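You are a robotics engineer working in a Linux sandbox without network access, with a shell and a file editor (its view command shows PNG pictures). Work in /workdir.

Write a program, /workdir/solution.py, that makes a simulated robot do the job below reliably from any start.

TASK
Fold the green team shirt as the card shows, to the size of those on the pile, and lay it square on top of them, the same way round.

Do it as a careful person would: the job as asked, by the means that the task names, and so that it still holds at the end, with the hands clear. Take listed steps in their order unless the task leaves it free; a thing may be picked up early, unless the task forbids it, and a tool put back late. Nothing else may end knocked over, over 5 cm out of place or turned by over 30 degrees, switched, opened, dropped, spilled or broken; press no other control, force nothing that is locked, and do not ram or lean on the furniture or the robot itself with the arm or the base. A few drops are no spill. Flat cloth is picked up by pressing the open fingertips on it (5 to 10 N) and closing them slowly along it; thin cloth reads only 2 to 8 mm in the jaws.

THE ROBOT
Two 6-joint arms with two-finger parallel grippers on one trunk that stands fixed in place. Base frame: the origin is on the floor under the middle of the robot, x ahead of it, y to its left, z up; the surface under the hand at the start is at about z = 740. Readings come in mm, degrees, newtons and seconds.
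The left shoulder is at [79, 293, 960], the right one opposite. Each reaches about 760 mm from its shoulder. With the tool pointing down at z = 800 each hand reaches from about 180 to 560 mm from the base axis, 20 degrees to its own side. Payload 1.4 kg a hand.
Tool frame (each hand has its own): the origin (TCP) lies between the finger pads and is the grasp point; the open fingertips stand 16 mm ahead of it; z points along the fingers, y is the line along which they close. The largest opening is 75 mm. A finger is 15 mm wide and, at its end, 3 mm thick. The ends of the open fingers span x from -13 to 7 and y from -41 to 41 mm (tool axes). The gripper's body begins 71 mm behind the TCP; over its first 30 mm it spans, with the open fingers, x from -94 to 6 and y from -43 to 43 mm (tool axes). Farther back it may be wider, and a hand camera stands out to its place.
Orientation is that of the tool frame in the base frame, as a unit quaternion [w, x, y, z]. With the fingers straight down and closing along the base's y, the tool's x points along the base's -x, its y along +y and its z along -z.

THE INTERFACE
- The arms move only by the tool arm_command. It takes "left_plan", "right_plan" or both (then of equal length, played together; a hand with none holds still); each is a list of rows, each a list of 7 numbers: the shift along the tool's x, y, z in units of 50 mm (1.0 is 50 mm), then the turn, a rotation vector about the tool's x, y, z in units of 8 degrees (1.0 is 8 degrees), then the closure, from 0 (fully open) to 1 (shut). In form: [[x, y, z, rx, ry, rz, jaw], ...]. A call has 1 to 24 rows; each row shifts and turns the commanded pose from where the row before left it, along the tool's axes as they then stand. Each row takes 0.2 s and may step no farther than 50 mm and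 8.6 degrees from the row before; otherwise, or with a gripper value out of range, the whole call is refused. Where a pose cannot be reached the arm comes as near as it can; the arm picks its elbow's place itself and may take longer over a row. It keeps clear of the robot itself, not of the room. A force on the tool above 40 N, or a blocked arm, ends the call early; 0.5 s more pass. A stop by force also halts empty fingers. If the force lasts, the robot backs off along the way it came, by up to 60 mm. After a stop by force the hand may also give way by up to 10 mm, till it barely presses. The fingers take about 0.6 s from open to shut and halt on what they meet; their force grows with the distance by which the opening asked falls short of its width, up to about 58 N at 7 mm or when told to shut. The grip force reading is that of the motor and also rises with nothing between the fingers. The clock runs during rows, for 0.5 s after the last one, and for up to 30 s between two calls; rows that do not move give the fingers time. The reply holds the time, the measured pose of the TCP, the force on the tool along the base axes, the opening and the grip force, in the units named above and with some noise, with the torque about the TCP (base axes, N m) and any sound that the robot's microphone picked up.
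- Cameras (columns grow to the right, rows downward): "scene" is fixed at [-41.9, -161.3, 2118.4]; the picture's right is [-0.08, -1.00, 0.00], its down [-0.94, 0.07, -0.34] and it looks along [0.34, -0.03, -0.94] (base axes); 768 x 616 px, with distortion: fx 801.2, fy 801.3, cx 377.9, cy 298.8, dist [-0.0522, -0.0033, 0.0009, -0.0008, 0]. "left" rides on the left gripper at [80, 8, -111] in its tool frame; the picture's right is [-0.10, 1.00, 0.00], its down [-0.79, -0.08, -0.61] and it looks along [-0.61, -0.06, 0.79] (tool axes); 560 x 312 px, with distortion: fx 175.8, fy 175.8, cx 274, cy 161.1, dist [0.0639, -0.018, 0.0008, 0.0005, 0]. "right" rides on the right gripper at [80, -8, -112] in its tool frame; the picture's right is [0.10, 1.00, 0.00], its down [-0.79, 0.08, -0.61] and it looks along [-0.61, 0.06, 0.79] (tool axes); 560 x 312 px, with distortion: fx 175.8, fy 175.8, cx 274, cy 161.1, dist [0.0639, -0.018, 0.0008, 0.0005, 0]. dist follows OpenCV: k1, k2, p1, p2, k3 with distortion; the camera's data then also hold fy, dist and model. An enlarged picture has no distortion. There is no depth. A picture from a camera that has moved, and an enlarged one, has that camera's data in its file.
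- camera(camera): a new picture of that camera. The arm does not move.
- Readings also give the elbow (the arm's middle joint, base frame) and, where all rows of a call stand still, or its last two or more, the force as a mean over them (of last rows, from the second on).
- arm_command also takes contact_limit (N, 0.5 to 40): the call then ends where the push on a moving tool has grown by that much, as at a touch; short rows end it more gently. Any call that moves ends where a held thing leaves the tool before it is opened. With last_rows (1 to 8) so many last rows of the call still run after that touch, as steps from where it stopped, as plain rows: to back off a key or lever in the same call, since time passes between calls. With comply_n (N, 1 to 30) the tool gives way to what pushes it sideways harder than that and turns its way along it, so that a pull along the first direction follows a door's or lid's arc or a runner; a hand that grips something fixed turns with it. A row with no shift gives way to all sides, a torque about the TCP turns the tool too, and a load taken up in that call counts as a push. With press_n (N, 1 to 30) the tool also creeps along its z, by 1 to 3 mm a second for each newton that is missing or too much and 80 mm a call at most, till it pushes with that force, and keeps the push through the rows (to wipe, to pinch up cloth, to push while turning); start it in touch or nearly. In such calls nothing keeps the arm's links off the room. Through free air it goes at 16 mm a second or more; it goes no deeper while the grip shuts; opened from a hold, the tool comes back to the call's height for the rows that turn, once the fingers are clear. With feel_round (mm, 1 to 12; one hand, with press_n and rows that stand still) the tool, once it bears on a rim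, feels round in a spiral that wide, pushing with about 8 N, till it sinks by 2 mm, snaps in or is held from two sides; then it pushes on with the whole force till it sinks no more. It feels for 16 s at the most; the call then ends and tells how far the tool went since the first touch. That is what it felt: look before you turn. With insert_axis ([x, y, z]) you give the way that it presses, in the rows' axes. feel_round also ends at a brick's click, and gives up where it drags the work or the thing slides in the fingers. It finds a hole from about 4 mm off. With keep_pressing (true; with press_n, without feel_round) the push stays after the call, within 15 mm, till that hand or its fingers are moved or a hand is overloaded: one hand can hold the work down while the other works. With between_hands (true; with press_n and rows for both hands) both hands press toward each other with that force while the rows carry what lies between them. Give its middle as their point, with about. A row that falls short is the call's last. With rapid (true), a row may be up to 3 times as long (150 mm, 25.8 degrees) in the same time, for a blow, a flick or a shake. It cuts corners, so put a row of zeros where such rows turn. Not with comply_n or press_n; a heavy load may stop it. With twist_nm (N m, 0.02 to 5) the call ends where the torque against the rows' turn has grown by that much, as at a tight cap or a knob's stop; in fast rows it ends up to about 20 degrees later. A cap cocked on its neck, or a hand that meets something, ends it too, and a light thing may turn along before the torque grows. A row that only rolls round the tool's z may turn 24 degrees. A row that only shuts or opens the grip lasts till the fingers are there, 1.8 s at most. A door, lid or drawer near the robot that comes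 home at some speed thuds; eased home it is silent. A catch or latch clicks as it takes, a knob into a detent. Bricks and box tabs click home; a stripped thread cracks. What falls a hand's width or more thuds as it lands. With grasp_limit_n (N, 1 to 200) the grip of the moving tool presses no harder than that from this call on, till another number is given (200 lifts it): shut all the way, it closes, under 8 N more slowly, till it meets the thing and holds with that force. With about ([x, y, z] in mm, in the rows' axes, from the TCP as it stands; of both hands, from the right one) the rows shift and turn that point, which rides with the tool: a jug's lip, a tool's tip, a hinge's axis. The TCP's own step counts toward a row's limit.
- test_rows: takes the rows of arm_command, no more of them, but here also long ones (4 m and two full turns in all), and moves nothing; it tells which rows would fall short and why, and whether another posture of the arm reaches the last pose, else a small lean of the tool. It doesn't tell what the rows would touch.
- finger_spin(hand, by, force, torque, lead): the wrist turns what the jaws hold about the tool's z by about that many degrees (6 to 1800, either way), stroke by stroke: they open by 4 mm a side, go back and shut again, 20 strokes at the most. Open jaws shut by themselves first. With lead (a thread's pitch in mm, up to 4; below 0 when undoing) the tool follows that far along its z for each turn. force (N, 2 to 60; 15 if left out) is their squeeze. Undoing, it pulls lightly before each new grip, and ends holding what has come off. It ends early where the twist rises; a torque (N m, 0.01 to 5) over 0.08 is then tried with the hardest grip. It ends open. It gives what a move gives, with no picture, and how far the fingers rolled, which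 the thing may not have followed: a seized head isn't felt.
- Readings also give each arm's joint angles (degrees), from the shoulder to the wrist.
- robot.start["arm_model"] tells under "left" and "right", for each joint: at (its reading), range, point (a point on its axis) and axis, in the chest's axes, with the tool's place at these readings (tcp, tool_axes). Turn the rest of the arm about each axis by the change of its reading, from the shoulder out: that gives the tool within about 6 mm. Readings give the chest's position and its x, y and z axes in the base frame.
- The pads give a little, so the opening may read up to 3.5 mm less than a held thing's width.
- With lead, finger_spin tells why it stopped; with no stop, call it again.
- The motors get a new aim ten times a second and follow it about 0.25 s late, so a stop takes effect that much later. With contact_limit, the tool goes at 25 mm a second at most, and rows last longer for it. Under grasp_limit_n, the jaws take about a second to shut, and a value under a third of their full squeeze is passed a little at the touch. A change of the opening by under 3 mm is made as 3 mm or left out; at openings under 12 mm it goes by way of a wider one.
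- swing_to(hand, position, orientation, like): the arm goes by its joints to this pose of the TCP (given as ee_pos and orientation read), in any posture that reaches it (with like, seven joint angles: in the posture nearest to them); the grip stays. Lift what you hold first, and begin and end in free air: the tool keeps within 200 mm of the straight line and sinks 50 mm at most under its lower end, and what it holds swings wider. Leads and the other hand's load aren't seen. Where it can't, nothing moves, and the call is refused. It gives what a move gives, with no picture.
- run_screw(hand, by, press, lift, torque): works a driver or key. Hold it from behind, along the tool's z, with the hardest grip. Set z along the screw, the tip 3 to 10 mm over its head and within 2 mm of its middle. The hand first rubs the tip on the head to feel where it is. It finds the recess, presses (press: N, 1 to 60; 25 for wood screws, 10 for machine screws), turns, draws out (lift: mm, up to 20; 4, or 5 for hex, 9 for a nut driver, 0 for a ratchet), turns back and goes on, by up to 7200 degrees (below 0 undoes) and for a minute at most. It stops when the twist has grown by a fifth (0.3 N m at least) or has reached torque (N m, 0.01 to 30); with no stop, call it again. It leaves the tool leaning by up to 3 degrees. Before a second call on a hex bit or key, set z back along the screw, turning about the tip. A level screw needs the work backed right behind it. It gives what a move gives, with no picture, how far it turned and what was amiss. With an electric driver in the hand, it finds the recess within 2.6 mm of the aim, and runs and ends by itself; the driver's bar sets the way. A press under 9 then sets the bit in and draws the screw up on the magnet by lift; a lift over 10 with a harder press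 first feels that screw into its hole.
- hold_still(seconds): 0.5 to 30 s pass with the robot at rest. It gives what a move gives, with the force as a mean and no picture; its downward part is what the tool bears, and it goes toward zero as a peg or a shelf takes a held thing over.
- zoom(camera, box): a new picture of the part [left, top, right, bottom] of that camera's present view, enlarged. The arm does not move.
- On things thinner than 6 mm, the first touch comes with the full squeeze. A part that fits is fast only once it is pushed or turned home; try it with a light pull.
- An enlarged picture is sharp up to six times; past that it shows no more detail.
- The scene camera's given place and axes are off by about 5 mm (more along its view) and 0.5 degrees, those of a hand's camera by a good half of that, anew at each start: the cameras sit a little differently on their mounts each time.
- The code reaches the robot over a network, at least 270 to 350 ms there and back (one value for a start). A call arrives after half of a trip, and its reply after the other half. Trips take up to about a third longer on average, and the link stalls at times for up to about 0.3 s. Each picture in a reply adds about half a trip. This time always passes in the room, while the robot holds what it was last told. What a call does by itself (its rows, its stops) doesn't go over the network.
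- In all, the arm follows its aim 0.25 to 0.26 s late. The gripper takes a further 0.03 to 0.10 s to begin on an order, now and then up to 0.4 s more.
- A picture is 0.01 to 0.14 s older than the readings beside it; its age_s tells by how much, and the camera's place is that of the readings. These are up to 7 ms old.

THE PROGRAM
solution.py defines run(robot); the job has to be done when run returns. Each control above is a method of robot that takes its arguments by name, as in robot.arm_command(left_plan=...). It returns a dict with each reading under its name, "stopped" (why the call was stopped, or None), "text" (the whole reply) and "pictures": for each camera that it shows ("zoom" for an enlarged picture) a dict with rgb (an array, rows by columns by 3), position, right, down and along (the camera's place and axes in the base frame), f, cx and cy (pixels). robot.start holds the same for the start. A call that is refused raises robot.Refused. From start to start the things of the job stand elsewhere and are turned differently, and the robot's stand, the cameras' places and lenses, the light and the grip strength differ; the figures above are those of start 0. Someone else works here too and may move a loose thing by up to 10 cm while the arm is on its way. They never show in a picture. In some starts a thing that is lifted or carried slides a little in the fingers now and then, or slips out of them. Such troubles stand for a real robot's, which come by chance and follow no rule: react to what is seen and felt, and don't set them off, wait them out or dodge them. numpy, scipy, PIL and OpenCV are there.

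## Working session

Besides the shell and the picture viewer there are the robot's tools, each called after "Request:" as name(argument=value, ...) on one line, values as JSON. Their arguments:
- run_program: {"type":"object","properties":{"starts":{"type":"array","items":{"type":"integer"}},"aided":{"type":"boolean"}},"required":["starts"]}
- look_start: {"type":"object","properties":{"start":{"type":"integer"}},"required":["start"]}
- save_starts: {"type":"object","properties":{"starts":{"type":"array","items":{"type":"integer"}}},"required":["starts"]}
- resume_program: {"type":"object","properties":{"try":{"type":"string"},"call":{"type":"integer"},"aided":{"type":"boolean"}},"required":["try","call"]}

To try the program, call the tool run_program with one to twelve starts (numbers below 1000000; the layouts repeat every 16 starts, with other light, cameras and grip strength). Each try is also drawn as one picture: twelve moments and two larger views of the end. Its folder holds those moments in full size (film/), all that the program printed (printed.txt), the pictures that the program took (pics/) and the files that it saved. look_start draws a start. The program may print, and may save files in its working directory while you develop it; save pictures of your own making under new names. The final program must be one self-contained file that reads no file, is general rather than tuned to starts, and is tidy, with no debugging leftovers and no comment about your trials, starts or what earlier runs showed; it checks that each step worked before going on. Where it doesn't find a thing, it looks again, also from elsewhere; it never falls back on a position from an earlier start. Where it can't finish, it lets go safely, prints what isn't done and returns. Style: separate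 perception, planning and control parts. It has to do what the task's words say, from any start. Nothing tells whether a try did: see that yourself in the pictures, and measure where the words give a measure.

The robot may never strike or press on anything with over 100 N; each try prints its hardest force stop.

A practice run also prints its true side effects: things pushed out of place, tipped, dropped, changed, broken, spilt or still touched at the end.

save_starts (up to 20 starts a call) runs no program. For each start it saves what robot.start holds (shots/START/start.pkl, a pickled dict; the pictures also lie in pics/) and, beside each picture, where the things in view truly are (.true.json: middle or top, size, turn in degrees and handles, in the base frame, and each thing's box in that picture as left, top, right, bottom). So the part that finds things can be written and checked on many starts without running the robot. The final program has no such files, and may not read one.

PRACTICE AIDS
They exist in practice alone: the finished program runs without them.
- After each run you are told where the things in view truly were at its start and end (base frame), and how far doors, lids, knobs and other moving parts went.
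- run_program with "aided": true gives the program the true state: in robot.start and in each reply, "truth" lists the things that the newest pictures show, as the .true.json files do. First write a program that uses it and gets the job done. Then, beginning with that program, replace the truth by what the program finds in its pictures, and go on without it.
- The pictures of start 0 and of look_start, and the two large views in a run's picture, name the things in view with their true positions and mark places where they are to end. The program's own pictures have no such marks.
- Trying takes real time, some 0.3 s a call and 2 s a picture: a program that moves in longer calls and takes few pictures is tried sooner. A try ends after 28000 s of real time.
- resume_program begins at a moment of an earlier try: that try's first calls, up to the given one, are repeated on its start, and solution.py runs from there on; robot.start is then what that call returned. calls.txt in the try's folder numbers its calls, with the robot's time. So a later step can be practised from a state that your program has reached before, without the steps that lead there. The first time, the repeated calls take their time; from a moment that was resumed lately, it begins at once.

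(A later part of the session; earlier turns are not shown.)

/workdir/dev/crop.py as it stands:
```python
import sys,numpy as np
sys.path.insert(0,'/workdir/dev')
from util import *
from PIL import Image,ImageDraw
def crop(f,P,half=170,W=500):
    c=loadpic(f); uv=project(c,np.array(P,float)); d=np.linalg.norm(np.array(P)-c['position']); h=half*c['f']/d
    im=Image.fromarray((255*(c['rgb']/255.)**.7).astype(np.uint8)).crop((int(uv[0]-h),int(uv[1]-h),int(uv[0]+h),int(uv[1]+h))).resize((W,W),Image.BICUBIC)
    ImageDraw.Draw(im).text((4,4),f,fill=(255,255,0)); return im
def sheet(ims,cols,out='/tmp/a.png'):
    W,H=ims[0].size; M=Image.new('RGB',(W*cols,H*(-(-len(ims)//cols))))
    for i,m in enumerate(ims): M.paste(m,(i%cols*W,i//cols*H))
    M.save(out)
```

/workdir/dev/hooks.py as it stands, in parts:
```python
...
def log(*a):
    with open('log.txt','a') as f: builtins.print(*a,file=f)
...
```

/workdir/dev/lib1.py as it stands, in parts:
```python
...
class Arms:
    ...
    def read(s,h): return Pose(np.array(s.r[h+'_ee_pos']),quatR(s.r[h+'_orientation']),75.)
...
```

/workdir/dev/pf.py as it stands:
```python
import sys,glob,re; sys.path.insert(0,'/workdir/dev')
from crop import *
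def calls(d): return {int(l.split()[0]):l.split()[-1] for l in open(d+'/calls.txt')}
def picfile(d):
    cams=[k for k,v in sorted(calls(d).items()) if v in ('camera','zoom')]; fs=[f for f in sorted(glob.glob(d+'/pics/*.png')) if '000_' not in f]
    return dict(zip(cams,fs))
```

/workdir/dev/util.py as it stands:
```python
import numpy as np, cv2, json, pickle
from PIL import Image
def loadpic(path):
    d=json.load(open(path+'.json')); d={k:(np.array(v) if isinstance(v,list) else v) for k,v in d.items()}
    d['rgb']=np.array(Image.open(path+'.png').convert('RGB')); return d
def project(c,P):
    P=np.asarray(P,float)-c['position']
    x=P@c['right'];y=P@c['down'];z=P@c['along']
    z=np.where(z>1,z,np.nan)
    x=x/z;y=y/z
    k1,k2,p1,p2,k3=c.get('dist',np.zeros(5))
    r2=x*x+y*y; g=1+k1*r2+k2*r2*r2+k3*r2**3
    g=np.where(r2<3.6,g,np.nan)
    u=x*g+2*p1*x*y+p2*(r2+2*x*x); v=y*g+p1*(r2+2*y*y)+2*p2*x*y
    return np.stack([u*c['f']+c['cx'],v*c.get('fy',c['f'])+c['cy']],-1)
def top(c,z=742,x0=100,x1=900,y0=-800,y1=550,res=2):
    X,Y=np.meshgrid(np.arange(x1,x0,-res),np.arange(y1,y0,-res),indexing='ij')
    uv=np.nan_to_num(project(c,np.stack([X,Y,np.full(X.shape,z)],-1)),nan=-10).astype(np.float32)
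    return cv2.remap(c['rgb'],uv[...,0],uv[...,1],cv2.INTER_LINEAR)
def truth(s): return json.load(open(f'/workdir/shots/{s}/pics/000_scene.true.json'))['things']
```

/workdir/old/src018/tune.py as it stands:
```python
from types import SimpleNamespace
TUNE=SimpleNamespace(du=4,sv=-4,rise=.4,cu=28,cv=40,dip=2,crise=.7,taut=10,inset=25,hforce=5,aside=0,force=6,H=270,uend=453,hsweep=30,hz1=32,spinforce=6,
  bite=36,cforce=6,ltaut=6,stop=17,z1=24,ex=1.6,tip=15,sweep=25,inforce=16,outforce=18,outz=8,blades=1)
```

```bash
cd /workdir; cat src/e_job.py; cat dev/x5.py dev/x7.py dev/tune.py
```

```text
# ----------------------------------------------------------------- the job

SURVEY = [                  # x, y, z, yaw, lean, roll of the left hand; mirrored
    (310, 240, 990, -15, -12, 0), (400, 150, 890, 25, 5, -15), (470, 150, 880, -80, 18, 12),
    (330, 170, 900, -85, -10, 0), (300, 230, 970, -45, 25, -14), (390, 260, 985, 10, 12, 18),
    (320, 140, 875, -10, -15, 10), (300, 300, 1000, 25, -20, 0),
]
PILE_PRINT = np.array([-34.0, 1.0])           # the disc from a piled shirt's middle
DOUBT = 8.0                                   # the most that a fit may leave
TOLERANCE = 25.0
STRIP = (180.0, 210.0, 200.0)                 # the likely widths with the sides in
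TRIES = 3
LAID_PRINT = np.array([8.0, 0.0])             # how the print of a loose fold lies from a piled one's

# What goes in on each side: station is the u from which it is looked at, and
# patch a place (u, v) that it covers as long as it lies out.
Part = namedtuple("Part", "name station patch outline size leeway planner")
PARTS = [Part("corners", 100, (12, 145), flank_outline, (), (), plan_corner),
         Part("sleeves", 260, (300, 170), sleeve_outline, SWING, (20, 20, 8), plan_sleeve)]


class Job:
    def __init__(self, robot):
        self.body = Body(robot)
        self.arms = self.body.arms
        self.pile = None                      # the frame of its top, without the green shirt
        self.laid = None                      # the frame of that shirt, once it lies there
        self.faults = []

    # Looking

    def look(self, *names):
        """New views, with the pile left out of what counts as the shirt."""
        return self.without_pile(self.body.look(*names))

    def without_pile(self, views):
        corners = CORNERS * (FOLDED[:2] / 2 + 22)
        for view in views:
            view.hide([self.pile.at(u, v, z) for u, v in corners for z in (5, TABLE - self.pile.origin[2])])
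        return views

    def look_from(self, spots, scene=True, gap=OPEN):
        """Send hands to a point each, at about the given angles, and look."""
        goals = {}
        for hand, (point, wish) in spots.items():
            angles, = steer(self.arms[hand], point, wish, [(10, 3), (6, 6), (8, 4)])
            goals[hand] = placed(point, orient(angles), gap)
        self.body.go(goals)
        return self.body.look(*goals, *["scene"] * scene)

    def find_pile(self, views):
        """Take the pile's place from the print on its top shirt, if that shows."""
        near, radius = (self.pile.origin, 170) if self.pile else ((400, 0), 900)
        top = self.pile.origin[2] if self.pile else TABLE + 3 * FOLDED[2]
        mark = locate_print(views, top, near, radius)
        if mark:
            top = TABLE + FOLDED[2] * max(round((mark.origin[2] - TABLE) / FOLDED[2]), 1)
            mark = locate_print(views, top, near, radius, doubt=0.5)
        if mark:
            self.pile = mark.moved(*-PILE_PRINT)
        return mark is not None

    def survey(self):
        """Find the spread shirt and the pile, and the errors of arms and cameras."""
        for attempt in range(TRIES):
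            views = []
            for x, y, z, yaw, lean, roll in SURVEY:
                views += self.look_from({hand: (np.array([x + 15 * attempt, y * s, z - 16]), (yaw * s, lean, roll * s))
                                         for hand, s in SIDE.items()}, scene=False)
            self.body.go(PARK)
            views += self.body.look("scene", *SIDE)
            self.pile = None
            if not self.find_pile(views):
                continue
            rough, _ = search(cloth_map(self.without_pile(views), RIM), spread_outline(),
                              np.arange(-180, 180, 6), (300, 0), 450)
            shirt = fit_outline(views, rough, spread_outline, calibrate=True,
                                gates=(35, 28, 22, 17, 13, 10, 7, 5, 4, 4)).frame
            self.find_pile(views)
            if sorted(bare_area(view, shirt, spread_outline()) for view in views[:-3])[-2] < 25:
                return shirt
        raise GiveUp("I did not find the spread shirt and the pile")

    def refind(self, views, frame, shape, size=(), leeway=(), height=RIM, turn=15, radius=120):
        """Fit an outline anew near where it was last known to lie."""
        rough, _ = search(cloth_map(views, height), shape(size),
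                          frame.yaw + np.arange(-turn, turn + 1, 3), frame.origin, radius)
        return fit_outline(views, rough, shape, size, leeway, height, gates=(25, 20, 14, 9, 6, 5, 4))

    def look_over(self, shirt, u):
        """Views from above both sides of the shirt, so far from its hem."""
        return self.without_pile(self.look_from(
            {hand: (shirt.at(u, 150 * s, 220), (shirt.yaw - 20 * s, -5, 0)) for hand, s in SIDE.items()}))

    def find_spread(self, shirt):
        for attempt in range(TRIES):
            fit = self.refind(self.look_over(shirt, 110 + 60 * attempt), shirt, spread_outline)
            if fit.doubt < DOUBT:
                return fit.frame
        return self.survey()

    def find_strip(self, shirt):
        """The shirt with its sides in, seen from above and from beside the hem."""
        for attempt in range(TRIES):
            views = self.look_from({hand: (shirt.at(130 + 30 * attempt, 140 * s, 215), (shirt.yaw - 25 * s, -5, 0))
                                    for hand, s in SIDE.items()})
            views += self.look_from({hand: (shirt.at(70, 135 * s, 140), (shirt.yaw - 90 * s, 22, 0))
                                     for hand, s in SIDE.items()}, scene=False)
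            strip = self.refind(self.without_pile(views), shirt, strip_outline, STRIP, (30, 30, 30), TABLE + 9)
            if strip.doubt < DOUBT:
                return strip
            shirt = strip.frame
        raise GiveUp("I lost sight of the shirt with its sides in")

    def find_packet(self, guess, size, turn):
        """The folded shirt on the table, turned by no more than that from a guess."""
        for attempt in range(TRIES):
            x, y, _ = guess.origin
            spots = {hand: (np.array([x - 40, y + 135 * s, TABLE + 190 + 25 * attempt]), (-55 * s, 0, 0))
                     for hand, s in SIDE.items()}
            packet = self.refind(self.without_pile(self.look_from(spots)), guess, packet_outline,
                                 size, (15, 15), TABLE + 13, turn)
            if packet.doubt < DOUBT:
                return packet
            guess = packet.frame
        raise GiveUp("I lost sight of the folded shirt")

    def look_at_print(self, pile, higher):
        """Views of the top of the pile from close by, with both hands if they reach."""
        spots = {hand: (pile.at(-25, 105 * s, 150 + higher), (pile.yaw - 90 * s, 18, 0))
                 for hand, s in SIDE.items()}
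        if norm(spots["left"][0] - BASE["left"]) < 620:
            return self.look_from(spots)
        views = []
        self.body.go({"left": PARK["left"]})
        for u, v, z, yaw in ((-40, 70, 170, -35), (-20, -30, 150, 25)):
            point = pile.at(u, v, z + higher)
            point[0] = max(point[0], 300)
            wish = (bearing(point - BASE["right"]) + yaw, -20, 0)
            views += self.look_from({"right": (point, wish)}, scene=not views)
        return views

    def check_pile(self):
        if not any(self.find_pile(self.look_at_print(self.pile, 25 * attempt)) for attempt in range(TRIES)):
            raise GiveUp("I lost sight of the pile")

    def find_laid(self, pile):
        """The frame of the shirt that lies on the pile, from its print."""
        for attempt in range(TRIES):
            mark = locate_print(self.look_at_print(pile, 25 * attempt), pile.origin[2] + 25, pile.origin, 180, 6)
            if mark:
                return mark.moved(*-PILE_PRINT - LAID_PRINT)
        raise GiveUp("no chest print shows on top of the pile")

    # Steps

    def bring_within_reach(self, shirt):
        for _ in range(TRIES):
            shift = choose_shift(self.arms, shirt)
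            if norm(shift) < 10:
                break
            with self.body.attempt():
                self.body.stroke(plan_slide(self.arms, shirt, shift))
            shirt = self.find_spread(shirt.moved(*shift))
        return shirt

    def fold_in(self, shirt, part):
        """Turn a part of the shirt in on both sides, looking again after each."""
        tried = dict.fromkeys((1, -1), 0)
        for attempt in range(2 * len(KNACKS)):
            views = self.look_over(shirt, part.station + 10 * (attempt % 4))
            out = [s for s in (1, -1) if covered(views, shirt, np.multiply(part.patch, [1, s]), (35, 25 * s)) > 0.3]
            if not out:
                return shirt
            side = out[0]
            fit = fit_outline(views, shirt, lambda size: part.outline(side, size), part.size, part.leeway,
                              gates=(25, 20, 14, 9, 6, 4, 4))
            if fit.doubt < DOUBT:
                shirt, knack = fit.frame, KNACKS[tried[side] % len(KNACKS)]
                with self.body.attempt():
                    self.body.flip(best_plan(part.planner, self.arms, shirt, side, fit.size, knack))
                tried[side] += 1
        raise GiveUp("the %s did not go in" % part.name)

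    def take_hem(self, shirt):
        """Pinch the hem of the strip, first sliding it away if it lies too near."""
        for attempt in range(1 + TRIES):
            strip = self.find_strip(shirt)
            shirt, width = strip.frame, strip.size[0]
            with self.body.attempt():
                if attempt < 2 and edge_room(self.arms, shirt, HEM_BITE, width) < -2:
                    shirt = shirt.moved(35)
                    self.body.stroke(plan_slide(self.arms, strip.frame, np.array([35.0, 0.0])))
                else:
                    return strip, self.body.take_edge(shirt, HEM_BITE, width, 5 + attempt)
        raise GiveUp("I could not take hold of the hem")

    def fold_hem(self, shirt):
        strip, grips = self.take_hem(shirt)
        lift, drawn = plan_hem_lift(grips, strip.frame)
        self.body.play(lift)
        seen = fit_outline(self.look("scene", *SIDE), drawn, lambda _: collar_outline(strip.size),
                           height=TABLE + 5, gates=(35, 25, 18, 12, 8, 6))
        drawn = seen.frame if seen.doubt < 2 * DOUBT else drawn
        self.body.play(plan_hem_fold(grips, strip.frame, drawn))
        packet = self.find_packet(drawn.moved(COLLAR_TIP - FOLDED[0] / 2), FOLDED[:2], 9)
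        if abs(packet.size - FOLDED[:2]).max() > TOLERANCE:
            self.faults.append("the folded shirt measures %.0f by %.0f mm" % tuple(packet.size))
        return packet

    def turn_packet(self, packet, place):
        """Turn the packet round on the table, out of the way of the pile's place."""
        goal = choose_turning_place(place)
        for _ in range(TRIES):
            left, right = (plan_spin(arm, packet.frame, goal) for arm in self.arms.values())
            self.body.stroke(left if left.room > min(right.room, ROOM - 3) - 1 else right)
            packet = self.find_packet(goal, packet.size, 36)
            if (abs(wrap(packet.frame.yaw - goal.yaw)) < 25 and clearance(packet.frame, place) > 30
                    and edge_room(self.arms, collar_edge(packet), COLLAR_BITE) > 0):
                return packet
        raise GiveUp("the packet did not turn round")

    def fetch_pile(self, place):
        """Slide the pile to where both hands reach it."""
        for _ in range(TRIES):
            if lay_room(self.arms, self.pile) >= 3:
                return
            with self.body.attempt():
                self.body.stroke(plan_drag(self.arms["right"], self.pile, place, 0, 16), amends=2)
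                self.pile = place
            self.check_pile()
        if lay_room(self.arms, self.pile) < 0:
            raise GiveUp("the pile did not come within reach")

    def take_collar(self, packet):
        """Pinch hem and shoulders together, and see that no layer stays on the table."""
        for attempt in range(TRIES):
            packet = self.find_packet(packet.frame, packet.size, 15)
            edge, width = collar_edge(packet), max(packet.size[1], NARROW_COLLAR)
            bite = COLLAR_BITE._replace(tilt=COLLAR_BITE.tilt + 3 * attempt)
            with self.body.attempt():
                grips = self.body.take_edge(edge, bite, width, 6 + 2 * attempt)
                self.body.play(plan_peel(grips, edge))
                views = self.look(*SIDE)
                if all(covered(views, edge, (10, 25 * s), (35, 55 * s)) < 0.3 for s in (1, -1)):
                    return edge, grips
                self.body.play(plan_put_back(grips, edge))
        raise GiveUp("I could not take hold of the folded shirt")

    def lay_on_pile(self, packet):
        edge, grips = self.take_collar(packet)
        self.body.play(plan_lay(grips, edge, self.pile))
        self.laid = self.find_laid(self.pile)
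        offset, skew = abs(self.pile.uv(self.laid.origin)).max(), abs(wrap(self.laid.yaw - self.pile.yaw))
        if offset > TOLERANCE or skew > 10:
            self.faults.append("the shirt lies %.0f mm and %.0f degrees off the pile" % (offset, skew))

    def return_pile(self, home):
        """Slide the pile back, going by the print of whichever shirt is on top."""
        for attempt in range(1 + TRIES):
            distance, turn = norm(home.uv(self.pile.origin)), abs(wrap(home.yaw - self.pile.yaw))
            if distance < 15 + 5 * attempt and turn < 15:
                return
            if attempt == TRIES:
                raise GiveUp("the pile stands %.0f mm from its place" % distance)
            with self.body.attempt():
                self.body.stroke(plan_drag(self.arms["right"], self.pile, home, 8 * bool(self.laid), 18), amends=2)
            if self.laid:
                offset, skew = self.laid.uv(self.pile.origin), wrap(self.pile.yaw - self.laid.yaw)
                self.laid = self.find_laid(home)
                self.pile = Frame(self.laid.at(*offset), self.laid.yaw + skew, home.origin[2])
            else:
                self.pile = home
                self.check_pile()

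    @contextmanager
    def stage(self):
        """Note what keeps the steps within from their end, and let go."""
        try:
            yield
        except (GiveUp, Stopped, self.body.robot.Refused) as trouble:
            self.faults.append(str(trouble))
            self.body.let_go()

    def do(self):
        home = None
        with self.stage():
            shirt = self.bring_within_reach(self.survey())
            for part in PARTS:
                shirt = self.fold_in(shirt, part)
            packet = self.fold_hem(shirt)
            place = choose_pile_place(self.arms, self.pile)
            packet = self.turn_packet(packet, place)
            self.check_pile()
            home = self.pile
            self.fetch_pile(place)
            self.lay_on_pile(packet)
        with self.stage():
            if home:
                self.return_pile(home)
            self.body.go(REST)


def run(robot):
    job = Job(robot)
    job.do()
    for fault in job.faults:
        print("Not done:", fault)
    if not job.faults:
        print("The shirt lies folded on the pile.")
# cv, cuff v, hem end, gather, end u, end z, brush end, squeegee z, square force, touch
PLAN={0:(42,-5,420,60,68,18,130,22,4,'b'),1:(42,-5,420,56,72,18,130,18,6,'b'),2:(42,-5,420,64,64,18,130,22,4,'f'),3:(42,-5,412,60,68,22,130,18,6,'f'),4:(42,-5,420,60,68,22,130,22,8,'b'),5:(42,-5,428,56,72,18,130,26,3,'f'),
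6:(42,-5,412,64,64,22,130,22,4,'b'),7:(42,-5,420,52,76,22,130,22,6,'b'),8:(42,-5,412,56,72,18,130,22,5,'f'),9:(42,-5,420,60,68,26,130,18,3,'b'),10:(42,-5,420,60,68,18,130,18,8,'f'),11:(42,-5,420,56,72,22,130,26,5,'b'),
12:(42,-5,420,60,68,18,130,22,4,'b'),13:(42,-5,420,60,68,18,130,22,4,'f'),14:(42,-5,420,60,68,22,130,22,6,'b'),15:(42,-5,420,56,72,18,130,18,6,'f')}
_v=PLAN[START%16]; CORNER_IN=(30.,_v[0],19.); CUFF_IN=(361.,_v[1],26.); HEM_END=np.array([_v[2],32.]); COLLAR_BITE=Bite(6.,_v[3],5.); LAY_END=np.array(_v[4:6],float); BRUSH_END=_v[6]; log('VARIANT',_v)
def tr(s,tag):
    if D.truth and D.pile: log('  TR',tag,'c',D.pile.uv(D.truth['centre']).round(),local(D.pile,D.truth,'corners'),'hem',[int(D.pile.uv(p)[0]) for p in D.truth['own_corners'][:2]],'print',s.laid and np.r_[s.pile.uv(s.laid.origin),wrap(s.laid.yaw-s.pile.yaw)],'pile',np.r_[s.pile.uv(D.pile.origin),wrap(D.pile.yaw-s.pile.yaw)])
def lay_on_pile(s,packet):
    edge,grips=s.take_collar(packet); paths=plan_lay(grips,edge,s.pile)
    s.body.play({h:p[:-8] for h,p in paths.items()}); s.body.look('left'); tr(s,'held')
    s.body.play({h:p[-8:] for h,p in paths.items()})
    s.laid=s.find_laid(s.pile); tr(s,'laid')
    plans=[plan_stroke(arm,s.pile.at(np.linspace(15,140,8),0,_v[7]),[(s.pile.yaw+y,BLADE_LEAN,0)]*8,.3,gap=0.,touch=blades) for arm in s.arms.values() for y in (-90,90,-80,100,80)]
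    p=max(plans,key=lambda p:p.room); log('   pat',p.arm.hand,p.room)
    with s.body.attempt(): s.body.stroke(p)
    s.laid=s.find_laid(s.pile); tr(s,'pat ')
    for k in range(2):
        goal=s.pile; start=Frame(s.laid.origin,s.laid.yaw,goal.origin[2]); turn=wrap(goal.yaw-start.yaw)
        if k and norm(goal.uv(start.origin))<6 and abs(turn)<2.5: break
        if _v[9]=='b': p=plan_drag(s.arms['right'],start,goal,12,_v[8])
        else:
            points=np.linspace(start.at(0,0,12),goal.at(0,0,12),5); arm=s.arms['right']
            p=plan_stroke(arm,points,steer(arm,points,stacked(goal.yaw+turn*np.linspace(-.5,.5,5),10,0),[(1,0),(3,6),(1,0)]),_v[8])
        with s.body.attempt(): s.body.stroke(p)
        s.laid=s.find_laid(s.pile); tr(s,'sq%d '%k)
Job.lay_on_pile=lay_on_pile
from types import SimpleNamespace
Frame.__str__=lambda s:"x %.0f, y %.0f, turned %.1f" % (*s.origin[:2], s.yaw)
```

```bash
cd /workdir; cat dev/hooks.py; cat dev/zz.py; cat dev/pp.py; cat dev/x6.py; ls runs/026_start352/ runs/026_start352/pics | head -40; grep -h -E "VARIANT|TR (held|laid|pat)" runs/026_start354/log.txt runs/026_start359/log.txt | cut -c1-250
```

```text
import os,re,time,builtins,pickle,traceback,json
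np.set_printoptions(precision=1,suppress=True,linewidth=220)
_m=re.search(r'start(\d+)',os.getcwd()); START=int(_m.group(1)) if _m else int(os.environ.get('START',0))
def log(*a):
    with open('log.txt','a') as f: builtins.print(*a,file=f)
T0=time.time(); D=SimpleNamespace(n=0,truth=None,pile=None,job=None,pics=[],npic=0,stack={})
def angles_of(R):
    e=Rotation.from_matrix(R*[-1,1,-1]).as_euler('ZXY',degrees=True); return np.round([e[0],-e[2],e[1]],1)
def true_frame(t):
    o=np.array(t['own_corners'])[:,:2]; o=(o[0]+o[1])/2; return Frame(o,bearing(np.array(t['neck'][:2])-o))
def local(F,t,key='own_corners'):
    return str([[*np.round(F.uv(p)).astype(int).tolist(),int(p[2]-F.origin[2])] for p in t[key]+[t['neck']]]).replace(' ','')+' top %d'%(t['top_z']-F.origin[2])
class Proxy:
    def __init__(s,r): s.r=r; s.start=r.start; s.Refused=getattr(r,'Refused',Exception); s.note(r.start)
    def note(s,r):
        for t in r.get('truth') or []:
            if t['name']=='green team shirt': D.truth=t
            if 'folded' in t['name'] and t['centre'][2]>785: D.pile=Frame(t['centre'],t['yaw']+90,802)
            if 'folded' in t['name']: D.stack[int((t['centre'][2]-740)//21)]=(*map(int,t['centre']),int(t['yaw']+90))
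    def arm_command(s,**k):
        r=s.r.arm_command(**k); D.n+=1
        if r['stopped'] or 'short' in r['text']: log('   STOP',r['stopped'],[l for l in r['text'].split('\n') if 'short' in l])
        return r
    def camera(s,**k):
        r=s.r.camera(**k); D.n+=1; s.note(r); D.pics.append((D.n,k['camera'])); return r
    def zoom(s,**k):
        r=s.r.zoom(**k); D.n+=1; s.note(r); return r
    def test_rows(s,**k):
        r=s.r.test_rows(**k); D.n+=1; log('   test',r['text'][:170].replace('\n',' ')); return r
_play=Body.play
def play(s,paths):
    try: _play(s,paths)
    finally:
        for h in paths:
            c,m,r=s.aim(h),s.pose(h),s.state
            log(f"  c{D.n} t={r['time']} rt={time.time()-T0:.0f} {h} n={len(paths[h])} room={room(s.arms[h],paths[h]):.0f} at={m.position.round()} {angles_of(m.axes).round()} err={m.position-c.position} F={r[h+'_ft_force']} op={r[h+'_opening']}")
Body.play=play
def show(x):
    if isinstance(x,Fit): return f'{x.frame} size {x.size} doubt {x.doubt:.1f}'
    if isinstance(x,Frame): return str(x)+' z %.0f'%x.origin[2]
    return str(x)[:80]
def trace(name,K):
    f=getattr(K,name)
    def g(s,*a,**k):
        if K is Job: D.job=s
        n0=D.n; t0=time.process_time(); r=f(s,*a,**k); log(f'{name} c{n0}-{D.n} cpu {time.process_time()-t0:.1f} ->',show(r)); j=D.job; b=j.body
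        if name in ('check_pile',): log('    pile',j.pile and show(j.pile),'| true',D.pile,D.stack)
        if D.truth and isinstance(r,(Fit,Frame)):
            F=r.frame if isinstance(r,Fit) else r
            if name in('find_laid',): log('    print at',j.pile.uv(F.origin),round(wrap(F.yaw-j.pile.yaw),1),'true',local(D.pile,D.truth,'corners'),local(D.pile,D.truth),D.stack)
            else: log('    true own',local(F,D.truth),'corners',local(F,D.truth,'corners'))
        if name=='survey':
            log('    errors',*[c.error for c in b.cameras.values()])
        pickle.dump(dict(n=D.n,aims={h:tuple(v) for h,v in b.aims.items()},errors={h:c.error for h,c in b.cameras.items()},
            mounts={h:(b.cameras[h].offset,b.cameras[h].axes) for h in SIDE},pile=j.pile and (j.pile.origin,j.pile.yaw)),open('state.pkl','wb'))
        if name=='find_laid' and not hasattr(D,'seen'): D.seen=1; _snap(j,'seen',j.pile,j.pile.at(0,0,20),170)
        if name=='do' and j.pile: _snap(j,'end',j.pile,j.pile.at(0,0,0),170)
        if name=='fold_hem': _snap(j,'hem free',r.frame,r.frame.at(0,0,0),170)
        return r
    setattr(K,name,g)
for _n in 'do survey find_spread fold_in find_strip fold_hem find_packet check_pile find_laid'.split(): trace(_n,Job)
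for _n in 'flip take_edge stroke'.split(): trace(_n,Body)
_cov=covered
def covered(*a):
    r=_cov(*a); log('   cover %.2f'%r); return r
_fit=fit_outline
def fit_outline(views,frame,*a,**k):
    r=_fit(views,frame,*a,**k); log('   fit',len(views),'views; from',frame,'->',show(r),'true',D.truth and local(r.frame,D.truth)); return r
_run=run
def run(robot):
    try: _run(Proxy(robot))
    except Exception: log(traceback.format_exc()); builtins.print(traceback.format_exc()[-400:])

def _snap(job,name,F,point,half,*cams):
    pic=job.body.robot.start['pictures']['scene']; o=np.array(pic['position']); l=(point-o)@picture_axes(pic); c=l[:2]/l[2]; c=c*(1+pic['dist'][0]*(c@c))*pic['f']+[pic['cx'],pic['cy']]; h=half*pic['f']/l[2]
    H,W=pic['rgb'].shape[:2]; c=np.clip(c,h+1,[W-h-1,H-h-1])
    for cam in cams: job.body.look(cam)
    job.body.robot.zoom(camera='scene',box=[int(c[0]-h),int(c[1]-h),int(c[0]+h),int(c[1]+h)])
    log('  snap',name,'c%d'%D.n,*(['own',local(F,D.truth),'corners',local(F,D.truth,'corners')] if D.truth else []))
_drag=plan_drag
def plan_drag(arm,a,b,*r):
    p=_drag(arm,a,b,*r); log('   drag',a,'->',b,'room',round(p.room),'angles',angles_of(p.path[0].axes),'at',a.uv(touching(p.path[0],p.touch))); return p
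"""python zz.py run name[#i][:cam] cols W k... : one snap per start, as a grid"""
import sys,subprocess
from PIL import Image
run,name,cols,W=sys.argv[1],sys.argv[2],int(sys.argv[3]),int(sys.argv[4]); ks=sys.argv[5:]
if not ks:
    import glob; ks=sorted((d.split('start')[1] for d in glob.glob(f'/workdir/runs/{run}_start*')),key=int)
subprocess.run(['python','/workdir/dev/zs.py',run,name,str(W),*ks],check=True)
im=Image.open('/tmp/a.png'); w=im.size[0]; rows=-(-len(ks)//cols); o=Image.new('RGB',(cols*w,rows*W))
for i in range(len(ks)): o.paste(im.crop((0,i*W,w,(i+1)*W)),((i%cols)*w,(i//cols)*W))
o.save('/tmp/a.png')
"""pp.py run tag k... : the two hand pictures taken just before a log tag"""
import re,sys,glob
sys.path.insert(0,'/workdir/dev')
from pf import picfile
from PIL import Image,ImageDraw
run,tag,ks=sys.argv[1],sys.argv[2],sys.argv[3:]
o=Image.new('RGB',(1680,624*-(-len(ks)//3)))
for i,k in enumerate(ks):
    d=f'/workdir/runs/{run}_start{k}'; c=int(re.findall(tag+r' c(\d+)',open(d+'/log.txt').read())[-1]); pf=picfile(d)
    for j in (0,1):
        f=pf[c-1+j]; im=Image.open(f).convert('RGB').crop((140,70,420,226)).resize((560,312),Image.LANCZOS).point(lambda v:int(255*(v/255)**.7)); ImageDraw.Draw(im).text((3,3),k+' '+f.split('/')[-1],fill=(255,0,0))
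        o.paste(im,((i%3)*560,(i//3)*624+312*j))
o.save('/tmp/a.png')
_te=Body.take_edge
def take_edge(s,edge,bite,*a):
    r=_te(s,edge,bite,*a)
    if bite.tilt: D.edge=edge
    return r
Body.take_edge=take_edge
_look=Job.look
def look(s,*n):
    r=_look(s,*n)
    if len(n)==2: log('  peeled c%d'%D.n,D.truth and local(D.edge,D.truth))
    return r
Job.look=look
runs/026_start352/:
calls.txt
film
film.png
log.txt
pics
printed.txt
solution.py
state.pkl

runs/026_start352/pics:
000_left.json
000_left.png
000_right.json
000_right.png
000_scene.json
000_scene.png
002_left.json
002_left.png
003_right.json
003_right.png
005_left.json
005_left.png
006_right.json
006_right.png
009_left.json
009_left.png
010_right.json
010_right.png
013_left.json
013_left.png
014_right.json
014_right.png
016_left.json
016_left.png
017_right.json
017_right.png
020_left.json
020_left.png
021_right.json
VARIANT (42, -5, 420, 64, 64, 18, 130, 22, 4, 'f')
  TR held c [-14.   9.] [[-98,125,8],[-127,-78,10],[62,-100,13],[61,106,17],[34,-10,21]] top 56 hem [34, 48] print None pile [ 8.6 -4.2  1. ]
  TR laid c [-10.   9.] [[-98,125,6],[-127,-78,10],[84,-103,15],[122,91,8],[99,-13,17]] top 38 hem [110, 92] print [-7.2  2.3 -8.1] pile [ 8.6 -4.2  1. ]
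  TR pat  c [-10.   9.] [[-98,125,6],[-127,-78,10],[83,-104,27],[122,91,8],[102,-12,11]] top 32 hem [110, 98] print [-6.2  3.  -8.2] pile [ 8.6 -4.2  1. ]
VARIANT (42, -5, 420, 52, 76, 22, 130, 22, 6, 'b')
  TR held c [ -7. -12.] [[-99,-114,15],[92,-93,24],[69,92,14],[-121,79,6],[35,-21,29]] top 56 hem [49, 64] print None pile [-0.9 -0.1 -0.6]
  TR laid c [ -6. -12.] [[-100,-114,12],[117,-92,32],[103,93,4],[-122,79,4],[64,-17,28]] top 54 hem [99, 107] print [  0.2 -14.3   9.1] pile [-0.9 -0.1 -0.6]
  TR pat  c [ -6. -12.] [[-100,-114,12],[121,-96,24],[103,93,4],[-122,79,5],[113,-5,8]] top 37 hem [100, 110] print [  1.3 -14.1   8.8] pile [-0.9 -0.1 -0.6]
```

```bash
cd /workdir; cat dev/pf.py; cat > dev/held.py <<'E'
import re,sys,glob
sys.path.insert(0,'/workdir/dev')
from pf import picfile
from PIL import Image,ImageDraw
run,ks=sys.argv[1],sys.argv[2:]
o=Image.new('RGB',(1680,312*-(-len(ks)//3)))
for i,k in enumerate(ks):
    d=f'/workdir/runs/{run}_start{k}'; t=open(d+'/log.txt').read(); c=int(re.findall(r' c(\d+) t=',t[:t.index('TR held')])[-1])+1; pf=picfile(d)
    f=pf[c]; im=Image.open(f).convert('RGB').point(lambda v:int(255*(v/255)**.7)); ImageDraw.Draw(im).text((3,3),k+' '+f.split('/')[-1],fill=(255,0,0))
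    o.paste(im,((i%3)*560,(i//3)*312))
o.save('/tmp/a.png')
E
python dev/held.py 026 352 354 356 357 358 359; for f in runs/02[456]_start*/log.txt; do echo $f $(grep -E "TR laid" $f | sed 's/.*print/print/' | cut -c1-80); done | head -50
```

```text
import sys,glob,re; sys.path.insert(0,'/workdir/dev')
from crop import *
def calls(d): return {int(l.split()[0]):l.split()[-1] for l in open(d+'/calls.txt')}
def picfile(d):
    cams=[k for k,v in sorted(calls(d).items()) if v in ('camera','zoom')]; fs=[f for f in sorted(glob.glob(d+'/pics/*.png')) if '000_' not in f]
    return dict(zip(cams,fs))
runs/024_start320/log.txt
runs/024_start321/log.txt
runs/024_start323/log.txt
runs/024_start324/log.txt
runs/024_start325/log.txt
runs/024_start326/log.txt
runs/024_start327/log.txt
runs/024_start328/log.txt
runs/024_start329/log.txt
runs/024_start330/log.txt
runs/024_start332/log.txt
runs/024_start334/log.txt
runs/025_start336/log.txt
runs/025_start337/log.txt
runs/025_start338/log.txt
runs/025_start339/log.txt
runs/025_start340/log.txt
runs/025_start341/log.txt
runs/025_start342/log.txt
runs/025_start343/log.txt
runs/025_start344/log.txt
runs/025_start345/log.txt
runs/025_start346/log.txt
runs/025_start347/log.txt
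runs/026_start352/log.txt print [-7.7 11.9 3.7] pile [1.3 4.5 0.9]
runs/026_start353/log.txt print [-5.9 -9.9 6.7] pile [-4.8 4.1 1.2]
runs/026_start354/log.txt print [-7.2 2.3 -8.1] pile [ 8.6 -4.2 1. ]
runs/026_start355/log.txt print [11.5 -1.3 -9.8] pile [-8.2 7.8 1.5]
runs/026_start356/log.txt print [-1.1 -0.2 -4.9] pile [-2.3 4.1 -0.3]
runs/026_start357/log.txt print [-8.2 11. -0.6] pile [-6.5 4.8 0.4]
runs/026_start358/log.txt print [-1.9 2.8 -1.9] pile [-0.8 -1.1 0.4]
runs/026_start359/log.txt print [ 0.2 -14.3 9.1] pile [-0.9 -0.1 -0.6]
runs/026_start360/log.txt print [-2.9 4.5 -2.4] pile [-1.7 -0.1 0.8]
runs/026_start361/log.txt print [-0. -3.2 -1.2] pile [-4.8 -1.2 1.3]
runs/026_start362/log.txt print [-10.4 4.2 -2. ] pile [ 6.1 -1.4 -0.5]
runs/026_start363/log.txt print [ 1.1 -1.5 -2.9] pile [8.3 1. 0.7]
```

View /tmp/a.png

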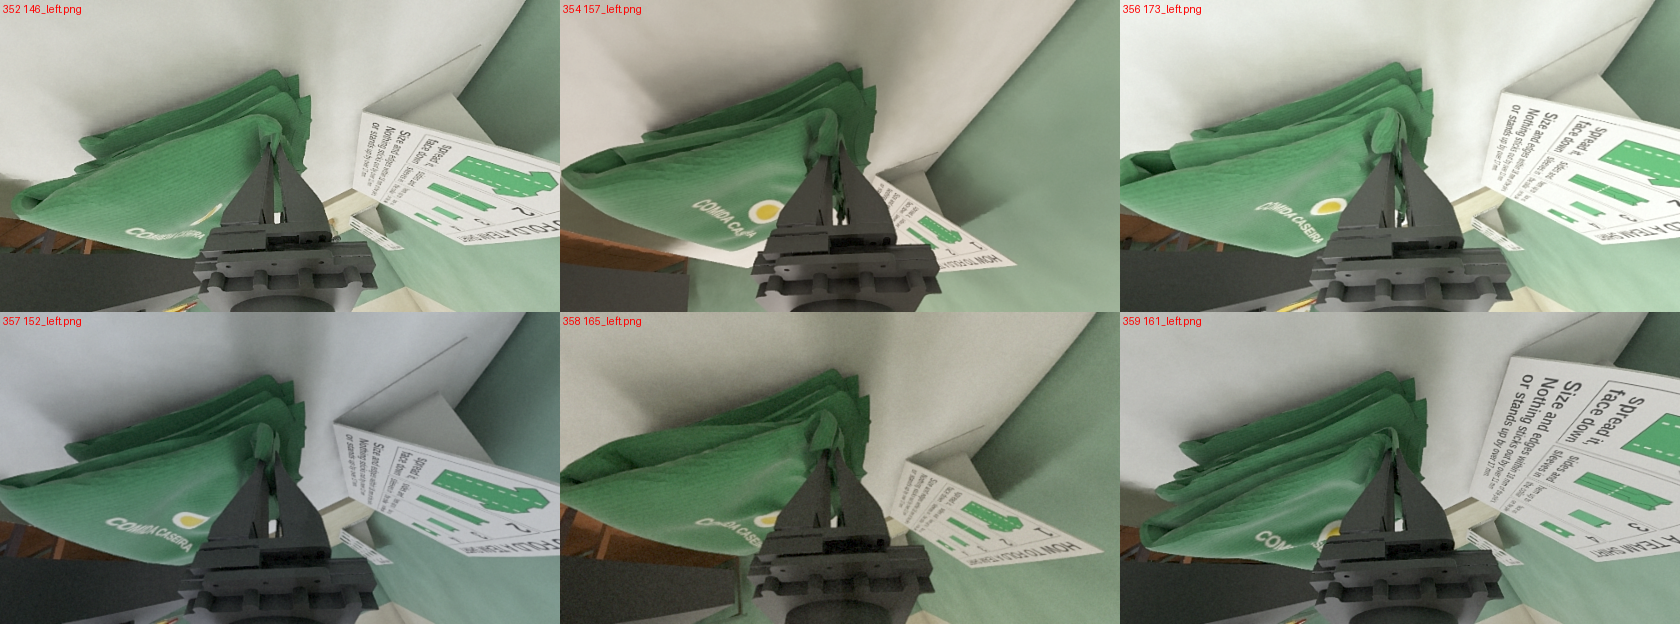

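```bash
cd /workdir; cat dev/replay.py; cat dev/crop.py; grep -n -B8 -A3 "peeled" runs/026_start354/log.txt | cut -c1-260
```

```text
import sys,glob,re,pickle,json,os; sys.path.insert(0,'/workdir/dev')
from pf import *
exec(''.join(open(f).read() for f in sorted(glob.glob('/workdir/src/[a-e]_*.py'))+['/workdir/dev/tune.py']))
np.set_printoptions(precision=1,suppress=True,linewidth=220)
class Run:
    def __init__(s,d):
        s.d=d; s.L=open(d+'/log.txt').read(); s.pf=picfile(d); st=pickle.load(open(d+'/state.pkl','rb'))
        s.arms={h:Arm(h) for h in SIDE}; s.cams={'scene':SceneCamera()}; s.cams['scene'].error[:]=st['errors']['scene']
        for h in SIDE:
            s.arms[h].error[:]=st['errors'][h]; c=HandCamera.__new__(HandCamera); c.arm=s.arms[h]; c.error=c.arm.error; c.offset,c.axes=st['mounts'][h]; s.cams[h]=c
        s.pile=st['pile'] and Frame(st['pile'][0],st['pile'][1],st['pile'][0][2])
    def steps(s,name):
        out=[]
        for m in re.finditer(name+r' c(\d+)-(\d+).*?-> (.*)',s.L):
            g=re.search(r'x (-?\d+), y (-?\d+), turned (-?[\d.]+)',m.group(3))
            out.append((int(m.group(1)),int(m.group(2)),g and Frame([float(g.group(1)),float(g.group(2))],float(g.group(3))),m.group(3)))
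        return out
    def files(s,a,b): return [f for n,f in s.pf.items() if a<n<=b]
    def views(s,a,b,hide=True):
        V=[]
        for f in s.files(a,b):
            n=f[:-4].split('_')[-1]; v=View(s.cams['scene' if n=='zoom' else n],loadpic(f[:-4])); v.file=f; V.append(v)
        if hide: j=Job.__new__(Job); j.pile=s.pile; j.without_pile(V)
        return V
def topview(v,F,z,hu=170,hv=170,res=.8,u0=0):
    U,V=np.meshgrid(np.arange(u0+hu,u0-hu,-res),np.arange(hv,-hv,-res),indexing='ij')
    im=v.from_above(v.rgb,F.at(U,V,z-F.origin[2])); im=(255*(np.clip(im,0,255)/255.)**.7).astype(np.uint8)
    px=lambda uv:np.c_[(hv-uv[:,1])/res,(u0+hu-uv[:,0])/res]
    return np.ascontiguousarray(im),px
import sys,numpy as np
sys.path.insert(0,'/workdir/dev')
from util import *
from PIL import Image,ImageDraw
def crop(f,P,half=170,W=500):
    c=loadpic(f); uv=project(c,np.array(P,float)); d=np.linalg.norm(np.array(P)-c['position']); h=half*c['f']/d
    im=Image.fromarray((255*(c['rgb']/255.)**.7).astype(np.uint8)).crop((int(uv[0]-h),int(uv[1]-h),int(uv[0]+h),int(uv[1]+h))).resize((W,W),Image.BICUBIC)
    ImageDraw.Draw(im).text((4,4),f,fill=(255,255,0)); return im
def sheet(ims,cols,out='/tmp/a.png'):
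    W,H=ims[0].size; M=Image.new('RGB',(W*cols,H*(-(-len(ims)//cols))))
    for i,m in enumerate(ims): M.paste(m,(i%cols*W,i//cols*H))
    M.save(out)
143-   test every row is in reach
144-  c126 t=219.1 rt=1044 left n=11 room=20 at=[364. 224. 791.] [-107.   19.    5.] err=[ 2.3 -0.7  1. ] F=[-0.2, 0.6, 2.8] op=57.1
145-  c126 t=219.1 rt=1044 right n=11 room=15 at=[316.  81. 793.] [72. 19. -5.] err=[0.2 2.9 2.6] F=[0.2, 1.3, 1.7] op=57.4
146-  c127 t=222.8 rt=1091 left n=14 room=20 at=[350. 229. 762.] [-108.   19.    8.] err=[30.7 -7.9 12.1] F=[2.8, -1.1, 4.9] op=7.6
147-  c127 t=222.8 rt=1091 right n=14 room=39 at=[307.  89. 765.] [72. 20. -9.] err=[30.5 20.6 26.8] F=[3.1, 0.0, 7.7] op=7.3
148-take_edge c124-127 cpu 0.1 -> {'left': <<run_path>.Grip object at 0x7f20050ac9d0>, 'right': <<run_path>.Grip o
149-  c128 t=225.0 rt=1131 left n=7 room=20 at=[414. 214. 842.] [-108.   19.    5.] err=[-1.7  0.5  0. ] F=[-5.5, 1.5, -0.6] op=7.3
150-  c128 t=225.0 rt=1131 right n=7 room=34 at=[366.  63. 840.] [73. 20. -5.] err=[ 0.   7.9 -2.5] F=[-1.9, -1.5, -2.7] op=6.9
151:  peeled c130 [[77,36,96],[90,-63,92],[95,20,52],[100,-25,38],[79,-5,83]] top 126
152-   cover 0.02
153-   cover 0.01
154-  c132 t=235.9 rt=1326 left n=40 room=8 at=[ 440. -110.  838.] [-83.  20.  19.] err=[-5.6 -6.   0.7] F=[0.7, -3.0, 1.2] op=7.3
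```

```bash
cd /workdir; sed -e 's/.crop((140,70,420,226)).resize((560,312),Image.LANCZOS)//' dev/pp.py > dev/pq.py; python dev/pq.py 026 peeled 354 359 358 352 356 357
```

```text
(no output)
```

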